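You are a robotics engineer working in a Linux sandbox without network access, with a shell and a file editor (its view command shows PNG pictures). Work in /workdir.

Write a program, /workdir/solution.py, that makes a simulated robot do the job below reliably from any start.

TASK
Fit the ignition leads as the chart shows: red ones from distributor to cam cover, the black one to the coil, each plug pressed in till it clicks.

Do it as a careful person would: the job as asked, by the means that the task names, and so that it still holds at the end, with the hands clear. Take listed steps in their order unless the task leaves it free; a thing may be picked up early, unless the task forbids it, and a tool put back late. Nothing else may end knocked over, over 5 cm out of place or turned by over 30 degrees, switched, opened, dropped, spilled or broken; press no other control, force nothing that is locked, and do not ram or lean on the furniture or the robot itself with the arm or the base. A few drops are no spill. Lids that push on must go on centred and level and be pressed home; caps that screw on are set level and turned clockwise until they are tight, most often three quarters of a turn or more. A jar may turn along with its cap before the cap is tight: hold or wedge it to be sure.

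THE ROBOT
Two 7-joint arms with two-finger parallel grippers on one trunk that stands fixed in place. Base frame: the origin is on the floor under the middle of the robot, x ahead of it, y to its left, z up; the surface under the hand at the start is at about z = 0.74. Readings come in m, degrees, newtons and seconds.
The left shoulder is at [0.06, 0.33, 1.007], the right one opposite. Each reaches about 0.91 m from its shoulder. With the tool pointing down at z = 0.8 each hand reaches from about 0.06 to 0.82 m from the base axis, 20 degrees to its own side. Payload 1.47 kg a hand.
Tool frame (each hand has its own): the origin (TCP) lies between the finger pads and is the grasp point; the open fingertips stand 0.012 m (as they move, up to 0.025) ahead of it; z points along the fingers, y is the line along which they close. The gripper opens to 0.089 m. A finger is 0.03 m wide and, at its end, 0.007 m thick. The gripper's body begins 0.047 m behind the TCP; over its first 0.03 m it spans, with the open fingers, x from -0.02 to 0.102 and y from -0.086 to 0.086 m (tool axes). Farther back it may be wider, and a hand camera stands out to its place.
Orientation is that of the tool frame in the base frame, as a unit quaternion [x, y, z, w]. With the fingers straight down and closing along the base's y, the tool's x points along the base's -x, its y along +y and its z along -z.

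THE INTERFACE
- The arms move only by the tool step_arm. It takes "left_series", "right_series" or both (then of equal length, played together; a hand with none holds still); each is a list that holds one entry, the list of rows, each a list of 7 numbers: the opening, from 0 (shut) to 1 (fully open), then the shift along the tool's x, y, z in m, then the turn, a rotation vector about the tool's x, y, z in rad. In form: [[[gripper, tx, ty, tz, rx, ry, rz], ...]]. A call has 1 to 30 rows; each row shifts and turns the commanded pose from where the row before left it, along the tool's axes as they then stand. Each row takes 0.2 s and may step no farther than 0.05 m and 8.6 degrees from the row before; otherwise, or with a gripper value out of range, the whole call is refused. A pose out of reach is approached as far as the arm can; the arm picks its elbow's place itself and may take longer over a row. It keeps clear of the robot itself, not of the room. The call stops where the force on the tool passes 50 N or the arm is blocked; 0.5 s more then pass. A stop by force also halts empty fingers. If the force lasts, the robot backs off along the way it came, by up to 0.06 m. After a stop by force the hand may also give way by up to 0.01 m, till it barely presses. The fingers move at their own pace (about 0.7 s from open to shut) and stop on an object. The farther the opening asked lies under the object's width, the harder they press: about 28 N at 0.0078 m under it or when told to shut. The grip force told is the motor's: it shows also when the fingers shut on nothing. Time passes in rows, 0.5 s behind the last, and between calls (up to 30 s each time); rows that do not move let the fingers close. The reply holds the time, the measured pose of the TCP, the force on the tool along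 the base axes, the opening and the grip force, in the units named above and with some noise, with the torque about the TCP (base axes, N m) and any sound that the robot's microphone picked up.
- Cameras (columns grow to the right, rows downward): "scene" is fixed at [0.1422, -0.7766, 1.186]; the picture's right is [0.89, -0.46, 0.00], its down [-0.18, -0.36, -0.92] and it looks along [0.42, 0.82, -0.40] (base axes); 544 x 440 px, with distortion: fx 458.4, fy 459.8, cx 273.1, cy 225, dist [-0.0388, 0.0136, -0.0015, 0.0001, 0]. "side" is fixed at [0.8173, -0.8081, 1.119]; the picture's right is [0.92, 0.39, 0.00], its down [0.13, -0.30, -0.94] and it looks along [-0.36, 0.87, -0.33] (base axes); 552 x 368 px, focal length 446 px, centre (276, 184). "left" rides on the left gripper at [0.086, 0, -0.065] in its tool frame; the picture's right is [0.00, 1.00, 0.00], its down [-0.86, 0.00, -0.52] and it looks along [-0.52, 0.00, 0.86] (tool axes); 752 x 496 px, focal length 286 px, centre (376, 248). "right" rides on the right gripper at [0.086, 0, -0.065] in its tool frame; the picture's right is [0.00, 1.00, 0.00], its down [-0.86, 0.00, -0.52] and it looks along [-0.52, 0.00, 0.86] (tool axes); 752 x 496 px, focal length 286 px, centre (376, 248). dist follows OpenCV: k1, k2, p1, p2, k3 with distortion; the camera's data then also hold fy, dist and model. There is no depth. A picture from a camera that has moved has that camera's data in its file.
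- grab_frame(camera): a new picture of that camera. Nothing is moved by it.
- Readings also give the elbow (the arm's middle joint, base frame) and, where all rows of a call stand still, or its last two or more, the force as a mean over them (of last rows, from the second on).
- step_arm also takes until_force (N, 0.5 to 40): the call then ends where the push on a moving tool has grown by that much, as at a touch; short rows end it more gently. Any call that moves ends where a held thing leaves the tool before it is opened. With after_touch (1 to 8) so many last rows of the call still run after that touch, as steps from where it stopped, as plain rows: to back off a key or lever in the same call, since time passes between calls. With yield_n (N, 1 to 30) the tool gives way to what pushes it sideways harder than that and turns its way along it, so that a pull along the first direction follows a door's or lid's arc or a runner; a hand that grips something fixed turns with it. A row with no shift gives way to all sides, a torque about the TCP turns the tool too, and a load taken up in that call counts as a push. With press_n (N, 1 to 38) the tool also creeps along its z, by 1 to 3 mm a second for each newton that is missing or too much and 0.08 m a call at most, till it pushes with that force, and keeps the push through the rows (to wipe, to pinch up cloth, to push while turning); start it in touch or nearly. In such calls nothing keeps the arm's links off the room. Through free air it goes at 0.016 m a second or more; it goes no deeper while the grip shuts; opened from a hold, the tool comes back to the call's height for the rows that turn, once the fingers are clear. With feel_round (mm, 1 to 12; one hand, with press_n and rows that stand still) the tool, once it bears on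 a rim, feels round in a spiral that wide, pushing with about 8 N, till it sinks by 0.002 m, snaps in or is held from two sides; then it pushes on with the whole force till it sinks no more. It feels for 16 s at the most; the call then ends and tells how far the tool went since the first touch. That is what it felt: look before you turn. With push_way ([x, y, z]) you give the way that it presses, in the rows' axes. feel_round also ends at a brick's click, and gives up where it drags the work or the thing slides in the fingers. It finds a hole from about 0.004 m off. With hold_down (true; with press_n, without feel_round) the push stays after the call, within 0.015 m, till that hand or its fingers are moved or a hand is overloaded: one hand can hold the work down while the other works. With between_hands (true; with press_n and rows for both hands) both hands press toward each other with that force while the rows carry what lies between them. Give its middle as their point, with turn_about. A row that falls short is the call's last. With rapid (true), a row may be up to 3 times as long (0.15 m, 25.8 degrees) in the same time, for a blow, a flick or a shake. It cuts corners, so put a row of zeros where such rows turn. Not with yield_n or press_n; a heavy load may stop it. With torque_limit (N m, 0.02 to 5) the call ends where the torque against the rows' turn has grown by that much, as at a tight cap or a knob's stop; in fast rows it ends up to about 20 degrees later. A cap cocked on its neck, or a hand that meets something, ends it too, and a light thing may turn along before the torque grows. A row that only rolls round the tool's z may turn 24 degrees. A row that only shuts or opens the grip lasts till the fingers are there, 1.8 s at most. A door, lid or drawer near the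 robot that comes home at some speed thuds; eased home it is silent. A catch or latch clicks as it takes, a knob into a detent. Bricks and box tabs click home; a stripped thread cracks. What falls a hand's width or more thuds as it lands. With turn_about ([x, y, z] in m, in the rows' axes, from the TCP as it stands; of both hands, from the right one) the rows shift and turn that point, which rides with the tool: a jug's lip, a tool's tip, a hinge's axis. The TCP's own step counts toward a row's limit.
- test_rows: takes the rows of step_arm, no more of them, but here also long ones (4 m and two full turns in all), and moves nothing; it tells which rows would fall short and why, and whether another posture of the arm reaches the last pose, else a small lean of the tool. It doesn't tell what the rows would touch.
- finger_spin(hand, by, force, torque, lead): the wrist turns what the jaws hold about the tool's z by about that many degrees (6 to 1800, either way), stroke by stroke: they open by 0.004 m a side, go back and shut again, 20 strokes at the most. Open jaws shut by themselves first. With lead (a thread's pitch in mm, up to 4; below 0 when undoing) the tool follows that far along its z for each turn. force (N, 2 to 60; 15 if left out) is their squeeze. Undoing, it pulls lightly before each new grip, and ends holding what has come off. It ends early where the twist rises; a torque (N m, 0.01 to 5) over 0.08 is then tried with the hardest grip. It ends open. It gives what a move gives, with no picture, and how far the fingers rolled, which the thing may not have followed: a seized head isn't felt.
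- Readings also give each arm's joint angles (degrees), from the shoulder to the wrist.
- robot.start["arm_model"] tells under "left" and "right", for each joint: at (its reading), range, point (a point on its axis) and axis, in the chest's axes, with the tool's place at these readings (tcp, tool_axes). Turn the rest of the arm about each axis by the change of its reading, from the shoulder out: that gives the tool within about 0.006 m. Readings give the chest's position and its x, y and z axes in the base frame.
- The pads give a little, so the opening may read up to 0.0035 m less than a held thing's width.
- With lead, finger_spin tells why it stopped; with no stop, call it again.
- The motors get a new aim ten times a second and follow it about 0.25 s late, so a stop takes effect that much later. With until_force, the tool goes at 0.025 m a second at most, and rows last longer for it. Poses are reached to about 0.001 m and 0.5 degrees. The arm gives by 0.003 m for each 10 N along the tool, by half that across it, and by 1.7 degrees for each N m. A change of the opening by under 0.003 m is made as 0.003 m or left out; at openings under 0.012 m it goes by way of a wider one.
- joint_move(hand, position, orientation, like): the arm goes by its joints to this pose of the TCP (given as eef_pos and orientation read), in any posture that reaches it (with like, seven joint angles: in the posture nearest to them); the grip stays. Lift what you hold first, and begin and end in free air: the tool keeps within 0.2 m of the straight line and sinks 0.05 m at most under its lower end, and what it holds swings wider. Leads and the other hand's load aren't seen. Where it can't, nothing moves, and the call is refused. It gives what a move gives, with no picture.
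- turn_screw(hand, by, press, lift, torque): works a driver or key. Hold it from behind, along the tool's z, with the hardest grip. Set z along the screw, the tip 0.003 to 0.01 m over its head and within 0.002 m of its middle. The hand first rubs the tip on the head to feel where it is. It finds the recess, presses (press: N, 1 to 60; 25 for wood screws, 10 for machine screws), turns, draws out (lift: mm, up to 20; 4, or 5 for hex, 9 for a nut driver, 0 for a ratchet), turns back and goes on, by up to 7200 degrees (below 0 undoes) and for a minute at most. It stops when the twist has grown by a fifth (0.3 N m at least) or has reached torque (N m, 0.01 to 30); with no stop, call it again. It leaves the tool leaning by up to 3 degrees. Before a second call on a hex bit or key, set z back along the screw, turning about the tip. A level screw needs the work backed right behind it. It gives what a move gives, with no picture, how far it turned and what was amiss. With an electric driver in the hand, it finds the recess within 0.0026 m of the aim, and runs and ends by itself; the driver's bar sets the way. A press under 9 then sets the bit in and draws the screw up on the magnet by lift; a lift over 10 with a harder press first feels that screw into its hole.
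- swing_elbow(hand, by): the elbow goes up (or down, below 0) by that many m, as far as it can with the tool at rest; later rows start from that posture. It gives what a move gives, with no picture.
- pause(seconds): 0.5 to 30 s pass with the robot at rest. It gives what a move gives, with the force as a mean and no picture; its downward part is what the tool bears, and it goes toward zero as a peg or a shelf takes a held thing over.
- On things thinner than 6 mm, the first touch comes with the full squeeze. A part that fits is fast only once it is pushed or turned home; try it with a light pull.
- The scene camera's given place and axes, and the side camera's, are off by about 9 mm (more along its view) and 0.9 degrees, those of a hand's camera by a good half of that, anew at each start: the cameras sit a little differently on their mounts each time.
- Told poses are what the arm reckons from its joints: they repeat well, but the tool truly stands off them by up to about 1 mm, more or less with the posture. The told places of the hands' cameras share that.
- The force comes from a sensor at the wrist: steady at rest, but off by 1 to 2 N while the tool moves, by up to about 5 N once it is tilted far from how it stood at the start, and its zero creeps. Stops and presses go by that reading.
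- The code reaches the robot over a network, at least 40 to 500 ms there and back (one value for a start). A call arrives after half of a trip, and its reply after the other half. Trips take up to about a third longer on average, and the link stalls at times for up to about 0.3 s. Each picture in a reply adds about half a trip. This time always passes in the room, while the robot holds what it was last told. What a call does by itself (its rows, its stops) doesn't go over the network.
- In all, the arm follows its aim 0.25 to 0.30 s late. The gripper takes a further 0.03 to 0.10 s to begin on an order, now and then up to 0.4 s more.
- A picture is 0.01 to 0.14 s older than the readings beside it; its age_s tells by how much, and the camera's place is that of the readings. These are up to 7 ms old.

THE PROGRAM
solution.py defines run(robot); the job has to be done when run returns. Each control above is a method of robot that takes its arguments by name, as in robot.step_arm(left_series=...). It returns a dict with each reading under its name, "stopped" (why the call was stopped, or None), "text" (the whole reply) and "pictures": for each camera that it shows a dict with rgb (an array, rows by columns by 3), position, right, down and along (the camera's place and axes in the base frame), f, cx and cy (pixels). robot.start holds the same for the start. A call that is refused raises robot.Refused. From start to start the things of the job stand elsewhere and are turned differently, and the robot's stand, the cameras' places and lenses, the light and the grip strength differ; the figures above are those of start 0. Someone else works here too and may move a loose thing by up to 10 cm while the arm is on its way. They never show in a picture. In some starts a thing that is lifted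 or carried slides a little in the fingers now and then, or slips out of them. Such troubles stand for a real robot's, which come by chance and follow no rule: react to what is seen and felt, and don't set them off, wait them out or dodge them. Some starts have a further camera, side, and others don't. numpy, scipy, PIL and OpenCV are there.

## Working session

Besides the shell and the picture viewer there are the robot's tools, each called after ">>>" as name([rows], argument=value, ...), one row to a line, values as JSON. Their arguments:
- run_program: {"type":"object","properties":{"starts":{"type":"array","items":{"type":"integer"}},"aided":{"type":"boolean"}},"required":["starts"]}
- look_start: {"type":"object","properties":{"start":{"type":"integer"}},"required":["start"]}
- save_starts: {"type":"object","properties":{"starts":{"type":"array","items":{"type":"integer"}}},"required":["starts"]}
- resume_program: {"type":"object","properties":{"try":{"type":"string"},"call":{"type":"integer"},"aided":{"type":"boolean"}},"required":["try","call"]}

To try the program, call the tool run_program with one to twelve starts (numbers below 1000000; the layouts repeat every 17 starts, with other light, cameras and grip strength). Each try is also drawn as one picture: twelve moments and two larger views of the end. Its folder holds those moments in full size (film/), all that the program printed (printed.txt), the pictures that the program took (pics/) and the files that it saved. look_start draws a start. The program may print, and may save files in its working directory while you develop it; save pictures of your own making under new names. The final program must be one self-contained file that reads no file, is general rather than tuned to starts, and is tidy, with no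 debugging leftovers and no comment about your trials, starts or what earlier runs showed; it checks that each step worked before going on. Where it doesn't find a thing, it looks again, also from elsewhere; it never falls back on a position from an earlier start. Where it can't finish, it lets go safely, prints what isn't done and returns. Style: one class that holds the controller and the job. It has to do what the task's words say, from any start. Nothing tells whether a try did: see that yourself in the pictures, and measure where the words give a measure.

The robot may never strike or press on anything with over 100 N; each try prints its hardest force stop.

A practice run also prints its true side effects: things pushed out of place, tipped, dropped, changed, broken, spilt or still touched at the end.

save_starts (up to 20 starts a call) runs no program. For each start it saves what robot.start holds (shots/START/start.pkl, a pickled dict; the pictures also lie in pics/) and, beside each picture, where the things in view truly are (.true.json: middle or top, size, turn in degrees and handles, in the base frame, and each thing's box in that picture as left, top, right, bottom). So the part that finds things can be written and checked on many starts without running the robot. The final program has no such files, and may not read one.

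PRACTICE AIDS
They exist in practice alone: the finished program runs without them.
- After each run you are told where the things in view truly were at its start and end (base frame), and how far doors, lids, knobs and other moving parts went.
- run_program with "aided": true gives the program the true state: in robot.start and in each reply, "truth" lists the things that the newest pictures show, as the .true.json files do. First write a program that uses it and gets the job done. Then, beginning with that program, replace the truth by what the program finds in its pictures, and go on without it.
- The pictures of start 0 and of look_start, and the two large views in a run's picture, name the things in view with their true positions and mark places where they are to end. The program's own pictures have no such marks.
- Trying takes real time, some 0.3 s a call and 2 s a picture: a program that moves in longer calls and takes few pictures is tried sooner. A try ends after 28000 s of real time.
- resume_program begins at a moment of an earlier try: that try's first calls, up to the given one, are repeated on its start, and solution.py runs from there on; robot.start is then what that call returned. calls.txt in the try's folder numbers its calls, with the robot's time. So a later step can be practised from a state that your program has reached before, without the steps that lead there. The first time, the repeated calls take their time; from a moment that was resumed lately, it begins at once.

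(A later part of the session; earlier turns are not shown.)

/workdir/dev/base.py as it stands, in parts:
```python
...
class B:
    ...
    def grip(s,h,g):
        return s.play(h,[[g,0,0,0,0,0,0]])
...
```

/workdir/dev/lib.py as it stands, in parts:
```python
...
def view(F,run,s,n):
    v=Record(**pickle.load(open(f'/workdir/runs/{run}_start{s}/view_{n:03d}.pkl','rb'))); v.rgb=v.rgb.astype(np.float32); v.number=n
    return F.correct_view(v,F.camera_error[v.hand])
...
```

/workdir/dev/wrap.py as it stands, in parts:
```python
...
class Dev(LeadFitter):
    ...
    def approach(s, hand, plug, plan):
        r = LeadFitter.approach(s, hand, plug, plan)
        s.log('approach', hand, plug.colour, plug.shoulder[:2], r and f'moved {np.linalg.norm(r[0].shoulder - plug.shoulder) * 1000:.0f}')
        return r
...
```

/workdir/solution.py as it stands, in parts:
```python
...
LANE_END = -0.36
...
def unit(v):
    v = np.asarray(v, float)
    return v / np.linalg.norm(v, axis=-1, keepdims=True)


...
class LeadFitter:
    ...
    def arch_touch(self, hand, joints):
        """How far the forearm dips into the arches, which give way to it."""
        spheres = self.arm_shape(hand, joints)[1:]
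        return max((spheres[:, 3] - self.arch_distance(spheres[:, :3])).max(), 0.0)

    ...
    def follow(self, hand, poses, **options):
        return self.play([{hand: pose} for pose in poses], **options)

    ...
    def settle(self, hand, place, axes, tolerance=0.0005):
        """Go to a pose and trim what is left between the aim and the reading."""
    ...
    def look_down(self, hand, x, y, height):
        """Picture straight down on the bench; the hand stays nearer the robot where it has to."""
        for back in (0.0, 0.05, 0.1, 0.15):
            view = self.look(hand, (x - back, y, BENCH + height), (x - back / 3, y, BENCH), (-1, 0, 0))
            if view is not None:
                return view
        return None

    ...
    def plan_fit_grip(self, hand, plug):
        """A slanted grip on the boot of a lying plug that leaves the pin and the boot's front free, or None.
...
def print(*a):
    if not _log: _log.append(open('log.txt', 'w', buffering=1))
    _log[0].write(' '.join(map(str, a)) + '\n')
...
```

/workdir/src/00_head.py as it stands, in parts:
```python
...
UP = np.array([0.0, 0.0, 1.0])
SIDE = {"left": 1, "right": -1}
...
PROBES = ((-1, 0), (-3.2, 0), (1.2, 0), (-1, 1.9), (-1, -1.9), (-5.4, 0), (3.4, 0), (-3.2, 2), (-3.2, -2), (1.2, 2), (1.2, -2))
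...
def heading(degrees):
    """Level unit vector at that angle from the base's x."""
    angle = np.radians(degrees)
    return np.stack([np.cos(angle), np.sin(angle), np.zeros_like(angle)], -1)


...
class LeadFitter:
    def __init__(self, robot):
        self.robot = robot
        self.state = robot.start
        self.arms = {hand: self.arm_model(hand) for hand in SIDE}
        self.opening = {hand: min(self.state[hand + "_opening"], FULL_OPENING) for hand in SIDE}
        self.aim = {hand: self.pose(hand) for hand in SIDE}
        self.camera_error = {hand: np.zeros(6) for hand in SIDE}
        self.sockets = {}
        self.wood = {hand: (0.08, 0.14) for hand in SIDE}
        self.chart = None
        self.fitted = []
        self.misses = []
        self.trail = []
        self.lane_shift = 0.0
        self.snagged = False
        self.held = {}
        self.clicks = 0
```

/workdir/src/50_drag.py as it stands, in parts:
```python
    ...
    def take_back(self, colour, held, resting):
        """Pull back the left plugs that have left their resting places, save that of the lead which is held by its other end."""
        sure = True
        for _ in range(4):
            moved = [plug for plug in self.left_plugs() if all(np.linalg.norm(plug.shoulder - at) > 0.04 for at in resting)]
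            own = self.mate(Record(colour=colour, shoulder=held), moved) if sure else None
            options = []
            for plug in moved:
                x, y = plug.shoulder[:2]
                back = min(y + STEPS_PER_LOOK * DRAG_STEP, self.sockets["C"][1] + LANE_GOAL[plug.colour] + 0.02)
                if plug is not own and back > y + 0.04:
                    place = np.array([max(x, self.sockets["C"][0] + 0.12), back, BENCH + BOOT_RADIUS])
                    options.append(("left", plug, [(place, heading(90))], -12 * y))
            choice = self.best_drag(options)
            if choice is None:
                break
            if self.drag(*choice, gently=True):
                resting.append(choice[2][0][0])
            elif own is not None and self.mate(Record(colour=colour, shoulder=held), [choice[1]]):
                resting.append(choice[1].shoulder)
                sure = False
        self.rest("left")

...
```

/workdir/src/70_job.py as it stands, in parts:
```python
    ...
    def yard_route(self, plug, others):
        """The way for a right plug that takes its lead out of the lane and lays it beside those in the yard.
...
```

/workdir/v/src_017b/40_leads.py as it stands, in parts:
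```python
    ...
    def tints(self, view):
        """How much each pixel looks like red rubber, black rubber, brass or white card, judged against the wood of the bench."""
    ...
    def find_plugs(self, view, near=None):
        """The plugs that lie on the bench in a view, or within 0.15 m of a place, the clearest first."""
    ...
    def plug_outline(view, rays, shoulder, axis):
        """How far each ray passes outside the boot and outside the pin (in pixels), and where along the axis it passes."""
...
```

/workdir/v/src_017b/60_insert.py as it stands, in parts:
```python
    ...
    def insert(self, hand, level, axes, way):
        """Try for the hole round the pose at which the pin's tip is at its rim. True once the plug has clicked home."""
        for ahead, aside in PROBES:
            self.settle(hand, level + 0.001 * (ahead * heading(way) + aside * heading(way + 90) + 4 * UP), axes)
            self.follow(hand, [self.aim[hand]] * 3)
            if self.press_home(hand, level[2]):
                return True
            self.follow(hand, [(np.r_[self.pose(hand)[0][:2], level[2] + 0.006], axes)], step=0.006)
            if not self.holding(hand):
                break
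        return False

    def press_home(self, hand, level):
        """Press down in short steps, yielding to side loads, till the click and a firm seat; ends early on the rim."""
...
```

```bash
cd /workdir; for s in 51 65 67; do echo == $s; grep "seat \|probe\|tilt\|calib" runs/019_start$s/log.txt | cut -c1-150; done | awk '{$1="";$2="";print}' | paste -sd'|' | sed 's/| *seat/\n seat/g; s/== /\n== /g' | cut -c1-330
```

```text
 |  calib left 5 [ -0.0385 -5.282 1.7661 -5.026 6.4129 -22.7548] 6 cpu 3.0|  calib right 5 [-0.9225 3.3401 2.1192 -7.5399 2.3079 -0.7799] 6 cpu 3.0|  tilt left [0.6431 0.341 0.7479] 0.8 88 3|  tilt right [ 0.6303 -0.2611 0.7497] 2.0 -92 3
 seat T1|  probe False depth 1.9|  probe False depth 0.4|  probe True depth 14.4
 seat S1|  probe True depth 13.7|  tilt left [0.5995 0.3361 0.747 ] 0.2 90 3|  tilt right [ 0.5694 -0.2643 0.749 ] 1.1 -94 3
 seat T2|  probe True depth 15.0
 seat S2|  probe True depth 14.4|  tilt left [0.6 0.2064 0.7479] -7.7 91 2|  tilt right [ 0.5969 -0.1133 0.7481] 24.1 -87 3
 seat C|  probe True depth 12.9
 seat coil|  probe True depth 13.7|  tilt left [0.5989 0.3357 0.7483] 0.1 89 3|  tilt right [ 0.5595 -0.2653 0.7488] 0.8 -95 3
 seat T3|  probe True depth 15.2
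 seat S3|  probe True depth 14.0|  tilt left [0.6006 0.3354 0.7483] 0.9 89 3|  tilt right [ 0.5482 -0.2654 0.7475] 0.2 -96 3
 seat T4|  probe True depth 15.2
 seat S4|  probe False depth 1.9|  probe True depth 13.8| |  calib left 4 [ 4.5594 -1.9067 -2.2491 9.6963 -3.1733 2.147 ] 5 cpu 8.3|  calib right 5 [ 3.3149 -1.3655 7.1619 -1.6324 -0.4549 10.0054] 6 cpu 7.1|  tilt left [0.5 0.3561 0.7496] -2.7 91 3|  tilt right [ 0.5436 -0.2339 0.7508] -4.6 -84 3
 seat T1|  probe True depth 13.4
 seat S1|  probe False depth 0.4|  probe True depth 12.9|  tilt left [0.4995 0.3365 0.7479] 0.3 89 3|  tilt right [ 0.4459 -0.259 0.7488] 3.9 -97 2
 seat T2|  probe True depth 13.6
 seat S2|  probe False depth 1.0|  probe True depth 13.4|  tilt left [0.4999 0.2088 0.7491] -0.7 104 3|  tilt right [ 0.5244 -0.12 0.749 ] 30.2 -82 3
 seat C|  probe True depth 12.3
 seat coil|  probe True depth 12.9|  tilt left [0.5 0.3359 0.748 ] 0.2 89 3|  tilt right [ 0.468 -0.2606 0.7486] 2.0 -94 3
 seat T3|  probe True depth 13.6
 seat S3|  probe True depth 13.3|  tilt left [0.5013 0.3365 0.7477] 0.5 89 3|  tilt right [ 0.4565 -0.2598 0.7489] 3.3 -96 2
 seat T4|  probe True depth 13.9
 seat S4|  probe False depth 1.1|  probe False depth 2.0|  probe False depth -0.4|  probe False depth 0.5|  probe False depth -0.3|  probe True depth 12.8| |  calib left 5 [ 1.701 1.9976 3.1951 -0.4762 -5.2973 -0.9986] 4 cpu 9.8|  calib right 5 [ 0.4528 6.3955 6.4515 -5.2336 2.757 -0.2256] 6 cpu 2.9|  tilt left [0.6358 0.3933 0.
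 seat T1|  probe True depth 15.0
 seat S1|  probe False depth 1.5|  probe True depth 14.1|  tilt left [0.626 0.3351 0.7465] -0.6 72 2|  tilt right [ 0.5704 -0.2621 0.7476] 1.1 -96 3
 seat T2|  probe False depth 2.6|  probe True depth 14.6
 seat S2|  probe False depth 2.3|  probe True depth 14.3|  tilt left [0.6207 0.2051 0.7478] -2.6 90 3|  tilt right [ 0.6184 -0.1273 0.7477] 24.8 -91 3
 seat C|  probe True depth 13.4
 seat coil|  probe True depth 14.8|  tilt left [0.6215 0.3352 0.7477] 0.2 88 3|  tilt right [ 0.5913 -0.2642 0.7489] 1.4 -94 3
 seat T3|  probe True depth 14.8
 seat S3|  probe True depth 14.2|  tilt left [0.6206 0.3355 0.7469] -0.4 90 3|  tilt right [ 0.5755 -0.2617 0.7477] 1.2 -95 3
 seat T4|  probe True depth 14.7
 seat S4|  probe True depth 14.1
```

```bash
cd /workdir; grep -o "approach.*moved [0-9]*" -H runs/01[5-9]_*/log.txt | awk '{ if ($NF>12) print }' | cut -c1-150 | head -20; ls runs/019_start51 | grep -v "^view\|^ckpt" ; cat runs/019_start51/printed.txt | head; grep -c "approach.*None" runs/019_*/log.txt
```

```text
runs/015_start17/log.txt:approach right black [ 0.6089 -0.1425] moved 15
runs/016_start40/log.txt:approach right red [ 0.6013 -0.0207] moved 34
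runs/016_start40/log.txt:approach right red [0.5726 0.0066] moved 19
runs/017_start39/log.txt:approach right red [ 0.5418 -0.8629] moved 16
calls.txt
film
film.png
log.txt
pics
printed.txt
solution.py
runs/019_start51/log.txt:0
runs/019_start52/log.txt:0
runs/019_start55/log.txt:0
runs/019_start57/log.txt:0
runs/019_start58/log.txt:0
runs/019_start61/log.txt:0
runs/019_start62/log.txt:0
runs/019_start64/log.txt:0
runs/019_start65/log.txt:3
runs/019_start66/log.txt:0
runs/019_start67/log.txt:0
runs/019_start75/log.txt:0
```

View /workdir/runs/019_start75/film.png

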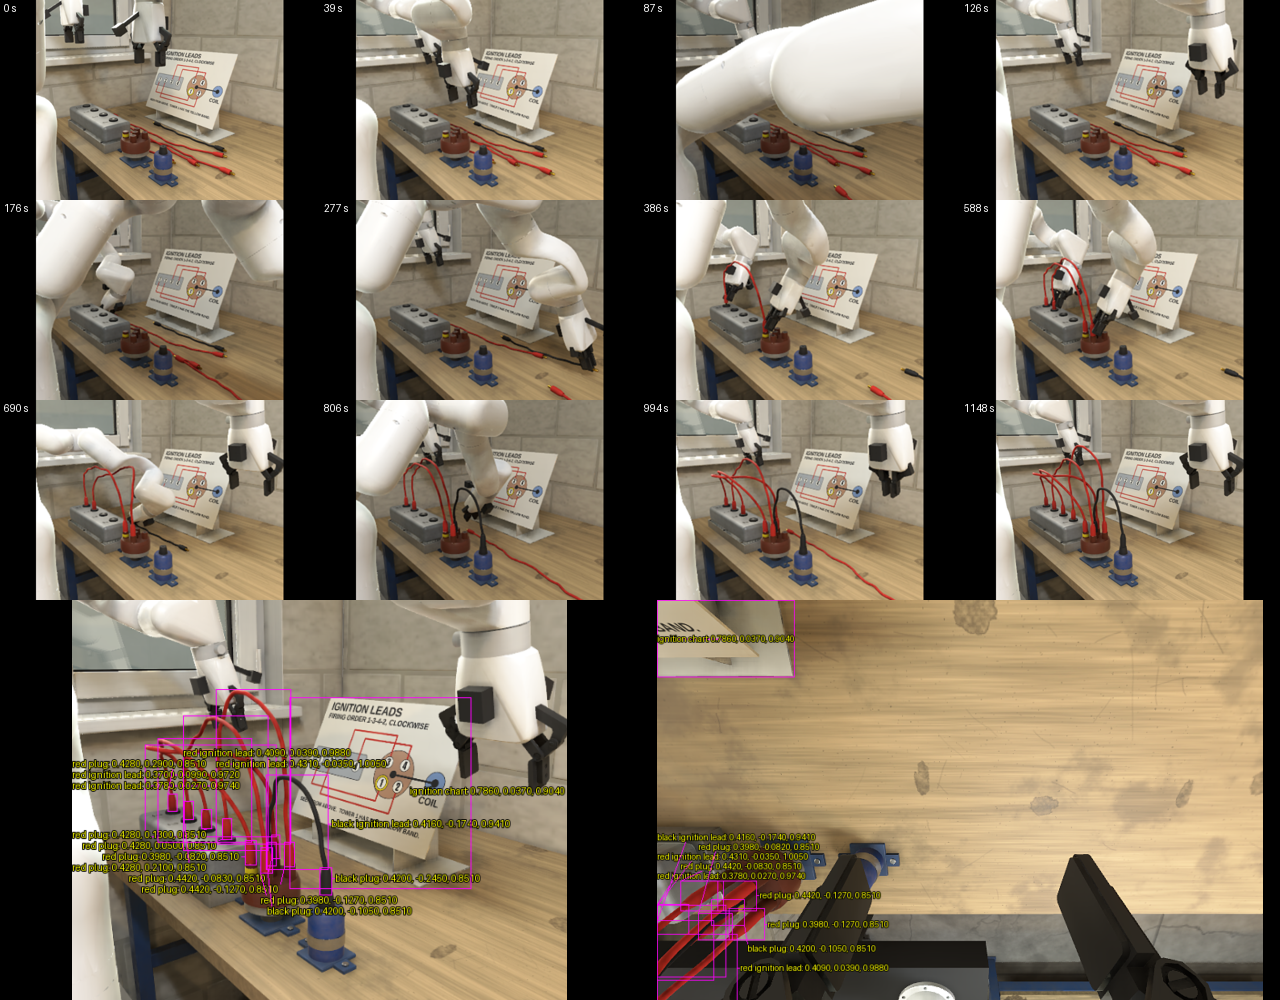

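```bash
cd /workdir; python3 - <<'E'
def sub(f,a,b):
    s=open(f).read(); assert s.count(a)==1,(f,a,s.count(a)); open(f,'w').write(s.replace(a,b))
sub('src/60_insert.py','''        for ahead, aside in PROBES:
            self.settle(hand, level + 0.001 * (ahead * heading(way) + aside * heading(way + 90) + 4 * UP), axes)
            self.follow(hand, [self.aim[hand]] * 3)
            if self.press_home(hand, level[2]):
                return True
''','''        for probe in PROBES:
            ahead, aside = self.probe_bias[hand] + probe
            self.settle(hand, level + 0.001 * (ahead * heading(way) + aside * heading(way + 90) + 4 * UP), axes)
            self.follow(hand, [self.aim[hand]] * 3)
            if self.press_home(hand, level[2]):
                self.probe_bias[hand] += 0.4 * np.subtract(probe, PROBES[0])
                return True
''')
sub('src/00_head.py','''        self.sockets = {}
''','''        self.probe_bias = {hand: np.zeros(2) for hand in SIDE}
        self.sockets = {}
''')
E
./build.sh; python3 - <<'E'
import re,ast
s=open('/workdir/solution.py').read(); t=ast.parse(s)
names=[n.name for n in ast.walk(t) if isinstance(n,ast.FunctionDef)]+re.findall(r'\b[A-Z][A-Z_]{2,}\b',s)
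for n in sorted(set(names)):
    if len(re.findall(r'\b'+n+r'\b',s))<2: print('unused',n)
for a in sorted(set(re.findall(r'self\.(\w+) = ',s))):
    print(a,len(re.findall(r'self\.'+a+r'\b',s)),end='; ')
print(); print(sorted((len(l),i+1) for i,l in enumerate(s.split('\n')))[-12:])
E
grep -n "#" solution.py
```

```text
1422 solution.py
unused INTER_LINEAR
unused MORPH_CLOSE
unused MORPH_ELLIPSE
unused MORPH_OPEN
unused __init__
unused run
aim 22; arms 5; camera_error 3; chart 4; clicks 5; fitted 6; held 16; lane_shift 3; misses 6; opening 11; probe_bias 3; robot 6; snagged 4; sockets 39; state 20; trail 6; wood 3; 
[(133, 1228), (134, 742), (135, 753), (135, 1277), (136, 1256), (137, 866), (137, 924), (138, 1258), (139, 792), (141, 697), (142, 805), (144, 1235)]
21:# Gripper and hand camera, in the tool frame.
28:# Sizes of the parts.
39:# Use of the bench: leads wait in the yard, to the right of LANE_END, with their near plugs between these two y.
43:# How far a laid-out lead's left plug lies left of the distributor, and how far the lane is moved back for each new try.
52:# Grips for dragging: distance behind the shoulder, opening, height of the fingertips, slants, yaws and cost.
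53:# The later ones are for crowded plugs: they pass over a cord beside the boot, or take the pin.
64:# Where the pin is tried, in mm toward the hand and across. The cord's spring tips the pin a little toward the hand.
67:# The chart: seen from above, the towers follow the yellow band clockwise in this order.
69:# Each lead with the socket that each hand fills. The hands come from behind the row, so the front towers go first.
171:    # ------------------------------------------------------------------ arm model and clearance
321:    # ------------------------------------------------------------------ motion
455:    # ------------------------------------------------------------------ pictures, sockets and camera calibration
684:    # ------------------------------------------------------------------ seeing the leads
835:    # ------------------------------------------------------------------ gripping and dragging on the bench
1039:    # ------------------------------------------------------------------ holding and fitting plugs
1174:    # ------------------------------------------------------------------ sorting the leads on the bench
1333:    # ------------------------------------------------------------------ the job
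```

```bash
cd /workdir; awk 'length>128 {print FILENAME":"FNR": "$0}' src/*.py
```

```text
src/35_survey.py:28:             more = [self.look(hand, middle + heading(angle) * out + UP * up, middle, -heading(angle)) for angle, out, up in ways]
src/40_leads.py:14:         outlines = ([(inner - 0.0015, tip), (inner + 0.008, tip), (inner + 0.016, 0.008), (inner + 0.018, -0.016), (inner - 0.0015, -0.016)],
src/40_leads.py:30:         """How much each pixel looks like red rubber, black rubber, brass or white card, judged against the wood of the bench."""
src/40_leads.py:59:         offsets = [0.001 * np.einsum("pk,kad->apd", np.array(part) + (13, 0), np.stack([axes, np.cross(UP, axes)])) for part in parts]
src/40_leads.py:70:             brass, shown = (sample(view, image, middles[:, None, None] + offsets[1]).mean(-1) for image in (tints["brass"], view.free))
src/40_leads.py:109:                 rays = unit(np.column_stack([(np.column_stack([columns, rows]) - view.centre) / view.f, np.ones(len(rows))])) @ view.axes.T
src/40_leads.py:122:                     boot, pin = (1 / (1 + np.exp(np.clip(gap / (margin / 7), -30, 30))) for gap in self.plug_outline(view, rays, at, way)[:2])
src/50_drag.py:18:                 covered = cv2.morphologyEx(covered, cv2.MORPH_OPEN, cv2.getStructuringElement(cv2.MORPH_ELLIPSE, (width, width)))
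src/50_drag.py:33:         return sum((np.linalg.norm(place - at) < 0.04) * 0.5 + (np.linalg.norm(place - at) < 0.006 and np.trace(axes.T @ tool) > 2.8) * 2
src/50_drag.py:40:             for slant, yaw, roll, flip in itertools.product(slants, yaws, (0,) if lift else (0, -10, 10, -20, 20, -30, 30), (1, -1)):
src/50_drag.py:58:             short = [self.usable(hand, *self.carried(grip, plug, *stop, DRAG_HEIGHT), grip.opening, -0.02) is None for stop in route]
src/50_drag.py:59:             grip.cost += 25 * self.arch_touch(hand, joints) + 3 * sum(short[:-1]) + (3 if hand == "left" else 0.8) * sum(short[-1:])
src/50_drag.py:91:         alike = [other for other in self.find_plugs(view, plug.shoulder) if other.colour == plug.colour and other.axis @ plug.axis > 0.5]
src/50_drag.py:177:         """Pull back the left plugs that have left their resting places, save that of the lead which is held by its other end."""
src/70_job.py:18:             if all(other.views[0] is plug.views[0] or np.linalg.norm(other.shoulder - plug.shoulder) > 0.015 for other in single):
src/70_job.py:32:             views += [self.look_down("right", row + x, y, 0.34) for x, y in ((0.03, -0.85), (0.15, -0.55), (0.15, middle - 0.05))]
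src/70_job.py:56:         Each red lead goes less deep and farther back than the last, so that its near plug stands out; the black one lies behind all.
src/70_job.py:59:         gate = np.array([np.clip(plug.shoulder[0], row + 0.1, row + 0.2), min(plug.shoulder[1], self.sockets["coil"][1]) - 0.15, 0])
src/70_job.py:63:         waiting = [other.shoulder[1] for other in others if other.colour == "red" and other.axis[1] > 0 and other.shoulder[1] < LANE_END + 0.05]
src/70_job.py:84:             return any(stray is plug or stray.colour == plug.colour and stray.shoulder[1] > plug.shoulder[1] + 0.15 for stray in strays)
src/70_job.py:86:         return [("right", plug, self.yard_route(plug, plugs), 12 * plug.shoulder[0] + 1.5 * (plug.colour == "black") + 3 * (plug is keep))
src/70_job.py:105:         return self.drag_best([(hand, plug, route, extra + 3 * (plug.shoulder[1] < LANE_END)) for hand, plug, route, extra in options])
src/70_job.py:143:         """Whether the right hand can take that plug, also once lifting the lead's other end has drawn it a little to the left."""
src/70_job.py:144:         return all(self.plan_fit_grip("right", Record(colour=tail.colour, shoulder=tail.shoulder + (0, drawn, 0), axis=tail.axis))
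```

```bash
cd /workdir; cp -r src v/src_019; python3 - <<'E'
def sub(f,a,b):
    f='src/'+f; s=open(f).read(); assert s.count(a)==1,(f,a,s.count(a)); open(f,'w').write(s.replace(a,b))
sub('35_survey.py','''-heading(angle)) for angle, out, up in ways]''','''-heading(angle))
                    for angle, out, up in ways]''')
sub('40_leads.py','''(inner + 0.016, 0.008), (inner + 0.018, -0.016), (inner - 0.0015, -0.016)],''','''(inner + 0.016, 0.008), (inner + 0.018, -0.016),
                     (inner - 0.0015, -0.016)],''')
sub('40_leads.py','judged against the wood of the bench."""','judged against the bench\'s wood."""')
sub('40_leads.py','''        offsets = [0.001 * np.einsum("pk,kad->apd", np.array(part) + (13, 0), np.stack([axes, np.cross(UP, axes)])) for part in parts]
''','''        frames = np.stack([axes, np.cross(UP, axes)])
        offsets = [0.001 * np.einsum("pk,kad->apd", np.array(part) + (13, 0), frames) for part in parts]
''')
sub('40_leads.py','''.mean(-1) for image in (tints["brass"], view.free))''','''.mean(-1)
                            for image in (tints["brass"], view.free))''')
sub('40_leads.py','''                rays = unit(np.column_stack([(np.column_stack([columns, rows]) - view.centre) / view.f, np.ones(len(rows))])) @ view.axes.T
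''','''                slopes = (np.column_stack([columns, rows]) - view.centre) / view.f
                rays = unit(np.column_stack([slopes, np.ones(len(rows))])) @ view.axes.T
''')
sub('40_leads.py','''-30, 30))) for gap in self.plug_outline(view, rays, at, way)[:2])''','''-30, 30)))
                                 for gap in self.plug_outline(view, rays, at, way)[:2])''')
sub('50_drag.py','''                covered = cv2.morphologyEx(covered, cv2.MORPH_OPEN, cv2.getStructuringElement(cv2.MORPH_ELLIPSE, (width, width)))
                heights = np.maximum(heights, covered * height)
''','''                disc = cv2.getStructuringElement(cv2.MORPH_ELLIPSE, (width, width))
                heights = np.maximum(heights, cv2.morphologyEx(covered, cv2.MORPH_OPEN, disc) * height)
''')
sub('50_drag.py','''        return sum((np.linalg.norm(place - at) < 0.04) * 0.5 + (np.linalg.norm(place - at) < 0.006 and np.trace(axes.T @ tool) > 2.8) * 2
                   for at, tool in self.misses)
''','''        gaps = [(np.linalg.norm(place - at), np.trace(axes.T @ tool) > 2.8) for at, tool in self.misses]
        return sum(0.5 * (gap < 0.04) + 2 * (gap < 0.006 and alike) for gap, alike in gaps)
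''')
sub('50_drag.py','''            for slant, yaw, roll, flip in itertools.product(slants, yaws, (0,) if lift else (0, -10, 10, -20, 20, -30, 30), (1, -1)):
''','''            rolls = (0,) if lift else (0, -10, 10, -20, 20, -30, 30)
            for slant, yaw, roll, flip in itertools.product(slants, yaws, rolls, (1, -1)):
''')
sub('50_drag.py','''grip.opening, -0.02) is None for stop in route]
            grip.cost += 25 * self.arch_touch(hand, joints) + 3 * sum(short[:-1]) + (3 if hand == "left" else 0.8) * sum(short[-1:])
''','''grip.opening, -0.02) is None
                     for stop in route]
            grip.cost += 3 * sum(short[:-1]) + (3 if hand == "left" else 0.8) * sum(short[-1:])
            grip.cost += 25 * self.arch_touch(hand, joints)
''')
sub('50_drag.py','''self.find_plugs(view, plug.shoulder) if other.colour''','''self.find_plugs(view, plug.shoulder)
                 if other.colour''')
sub('50_drag.py','save that of the lead which is held by its other end."""','save that of the lead which the right hand holds."""')
sub('70_job.py','''> 0.015 for other in single):''','''> 0.015
                   for other in single):''')
sub('70_job.py','''            views += [self.look_down("right", row + x, y, 0.34) for x, y in ((0.03, -0.85), (0.15, -0.55), (0.15, middle - 0.05))]
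''','''            spots = (row + 0.03, -0.85), (row + 0.15, -0.55), (row + 0.15, middle - 0.05)
            views += [self.look_down("right", x, y, 0.34) for x, y in spots]
''')
sub('70_job.py','''so that its near plug stands out; the black one lies behind all.
''','''so that its near plug stands out.
        The black one lies behind them all.
''')
sub('70_job.py','''        gate = np.array([np.clip(plug.shoulder[0], row + 0.1, row + 0.2), min(plug.shoulder[1], self.sockets["coil"][1]) - 0.15, 0])
''','''        x, y = plug.shoulder[:2]
        gate = np.array([np.clip(x, row + 0.1, row + 0.2), min(y, self.sockets["coil"][1]) - 0.15, 0])
''')
sub('70_job.py','''for other in others if other.colour == "red" and other.axis[1] > 0''','''for other in others
                   if other.colour == "red" and other.axis[1] > 0''')
sub('70_job.py','''plug.shoulder[1] + 0.15 for stray in strays)

        return [("right", plug, self.yard_route(plug, plugs), 12 * plug.shoulder[0] + 1.5 * (plug.colour == "black") + 3 * (plug is keep))
''','''plug.shoulder[1] + 0.15
                       for stray in strays)

        return [("right", plug, self.yard_route(plug, plugs),
                 12 * plug.shoulder[0] + 1.5 * (plug.colour == "black") + 3 * (plug is keep))
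''')
sub('70_job.py','''< LANE_END)) for hand, plug, route, extra in options])''','''< LANE_END))
                               for hand, plug, route, extra in options])''')
sub('70_job.py','''        """Whether the right hand can take that plug, also once lifting the lead's other end has drawn it a little to the left."""
        return all(self.plan_fit_grip("right", Record(colour=tail.colour, shoulder=tail.shoulder + (0, drawn, 0), axis=tail.axis))
                   for drawn in (0.0, 0.035))
''','''        """Whether the right hand can take that plug, also once lifting the lead's other end has drawn it to the left."""
        drawn = Record(colour=tail.colour, shoulder=tail.shoulder + (0, 0.035, 0), axis=tail.axis)
        return all(self.plan_fit_grip("right", plug) for plug in (tail, drawn))
''')
sub('40_leads.py','    # ------------------------------------------------------------------ seeing the leads','\n    # ------------------------------------------------------------------ seeing the leads')
E
./build.sh; awk 'length>128' solution.py | wc -l; grep -n -B3 "# -------" solution.py | cut -c1-110; diff <(cat v/src_019/*.py) solution.py | grep -c '^[<>]'
```

```text
1441 solution.py
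0
168-        self.held = {}
169-        self.clicks = 0
170-
171:    # ------------------------------------------------------------------ arm model and clearance
--
318-        joints = self.posture(hand, place, axes)
319-        return joints if joints is not None and self.arm_clearance(hand, joints) > 0 else None
320-
321:    # ------------------------------------------------------------------ motion
--
452-                return view
453-        return None
454-
455:    # ------------------------------------------------------------------ pictures, sockets and camera cali
--
683-        if self.opening[hand] < FULL_OPENING:
684-            self.set_opening(hand, FULL_OPENING)
685-
686:    # ------------------------------------------------------------------ seeing the leads
--
839-            self.chart = best[1]
840-
841-
842:    # ------------------------------------------------------------------ gripping and dragging on the benc
--
1047-                return place + (aside, 0, 0)
1048-        return None
1049-
1050:    # ------------------------------------------------------------------ holding and fitting plugs
--
1182-        self.follow(hand, [(self.pose(hand)[0] + 0.0005 * UP, self.aim[hand][1])])
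1183-        return self.clicks > clicks
1184-
1185:    # ------------------------------------------------------------------ sorting the leads on the bench
--
1349-                  and plug.axis @ (plug.shoulder - end.shoulder) > 0]
1350-        return min(others, key=lambda plug: abs(slack(plug)), default=None)
1351-
1352:    # ------------------------------------------------------------------ the job
73
```

```bash
cd /workdir; sed -i '1{/^$/d}' src/50_drag.py; tail -c 60 src/40_leads.py | od -c | tail -3; ./build.sh; grep -n -B3 "gripping and dragging" solution.py | cut -c1-80; cp solution.py v/final_020.py
```

```text
0000040                           s   e   l   f   .   c   h   a   r   t
0000060       =       b   e   s   t   [   1   ]  \n  \n
0000074
1440 solution.py
838-        if best[1] is not None:
839-            self.chart = best[1]
840-
841:    # ------------------------------------------------------------------ gri
```

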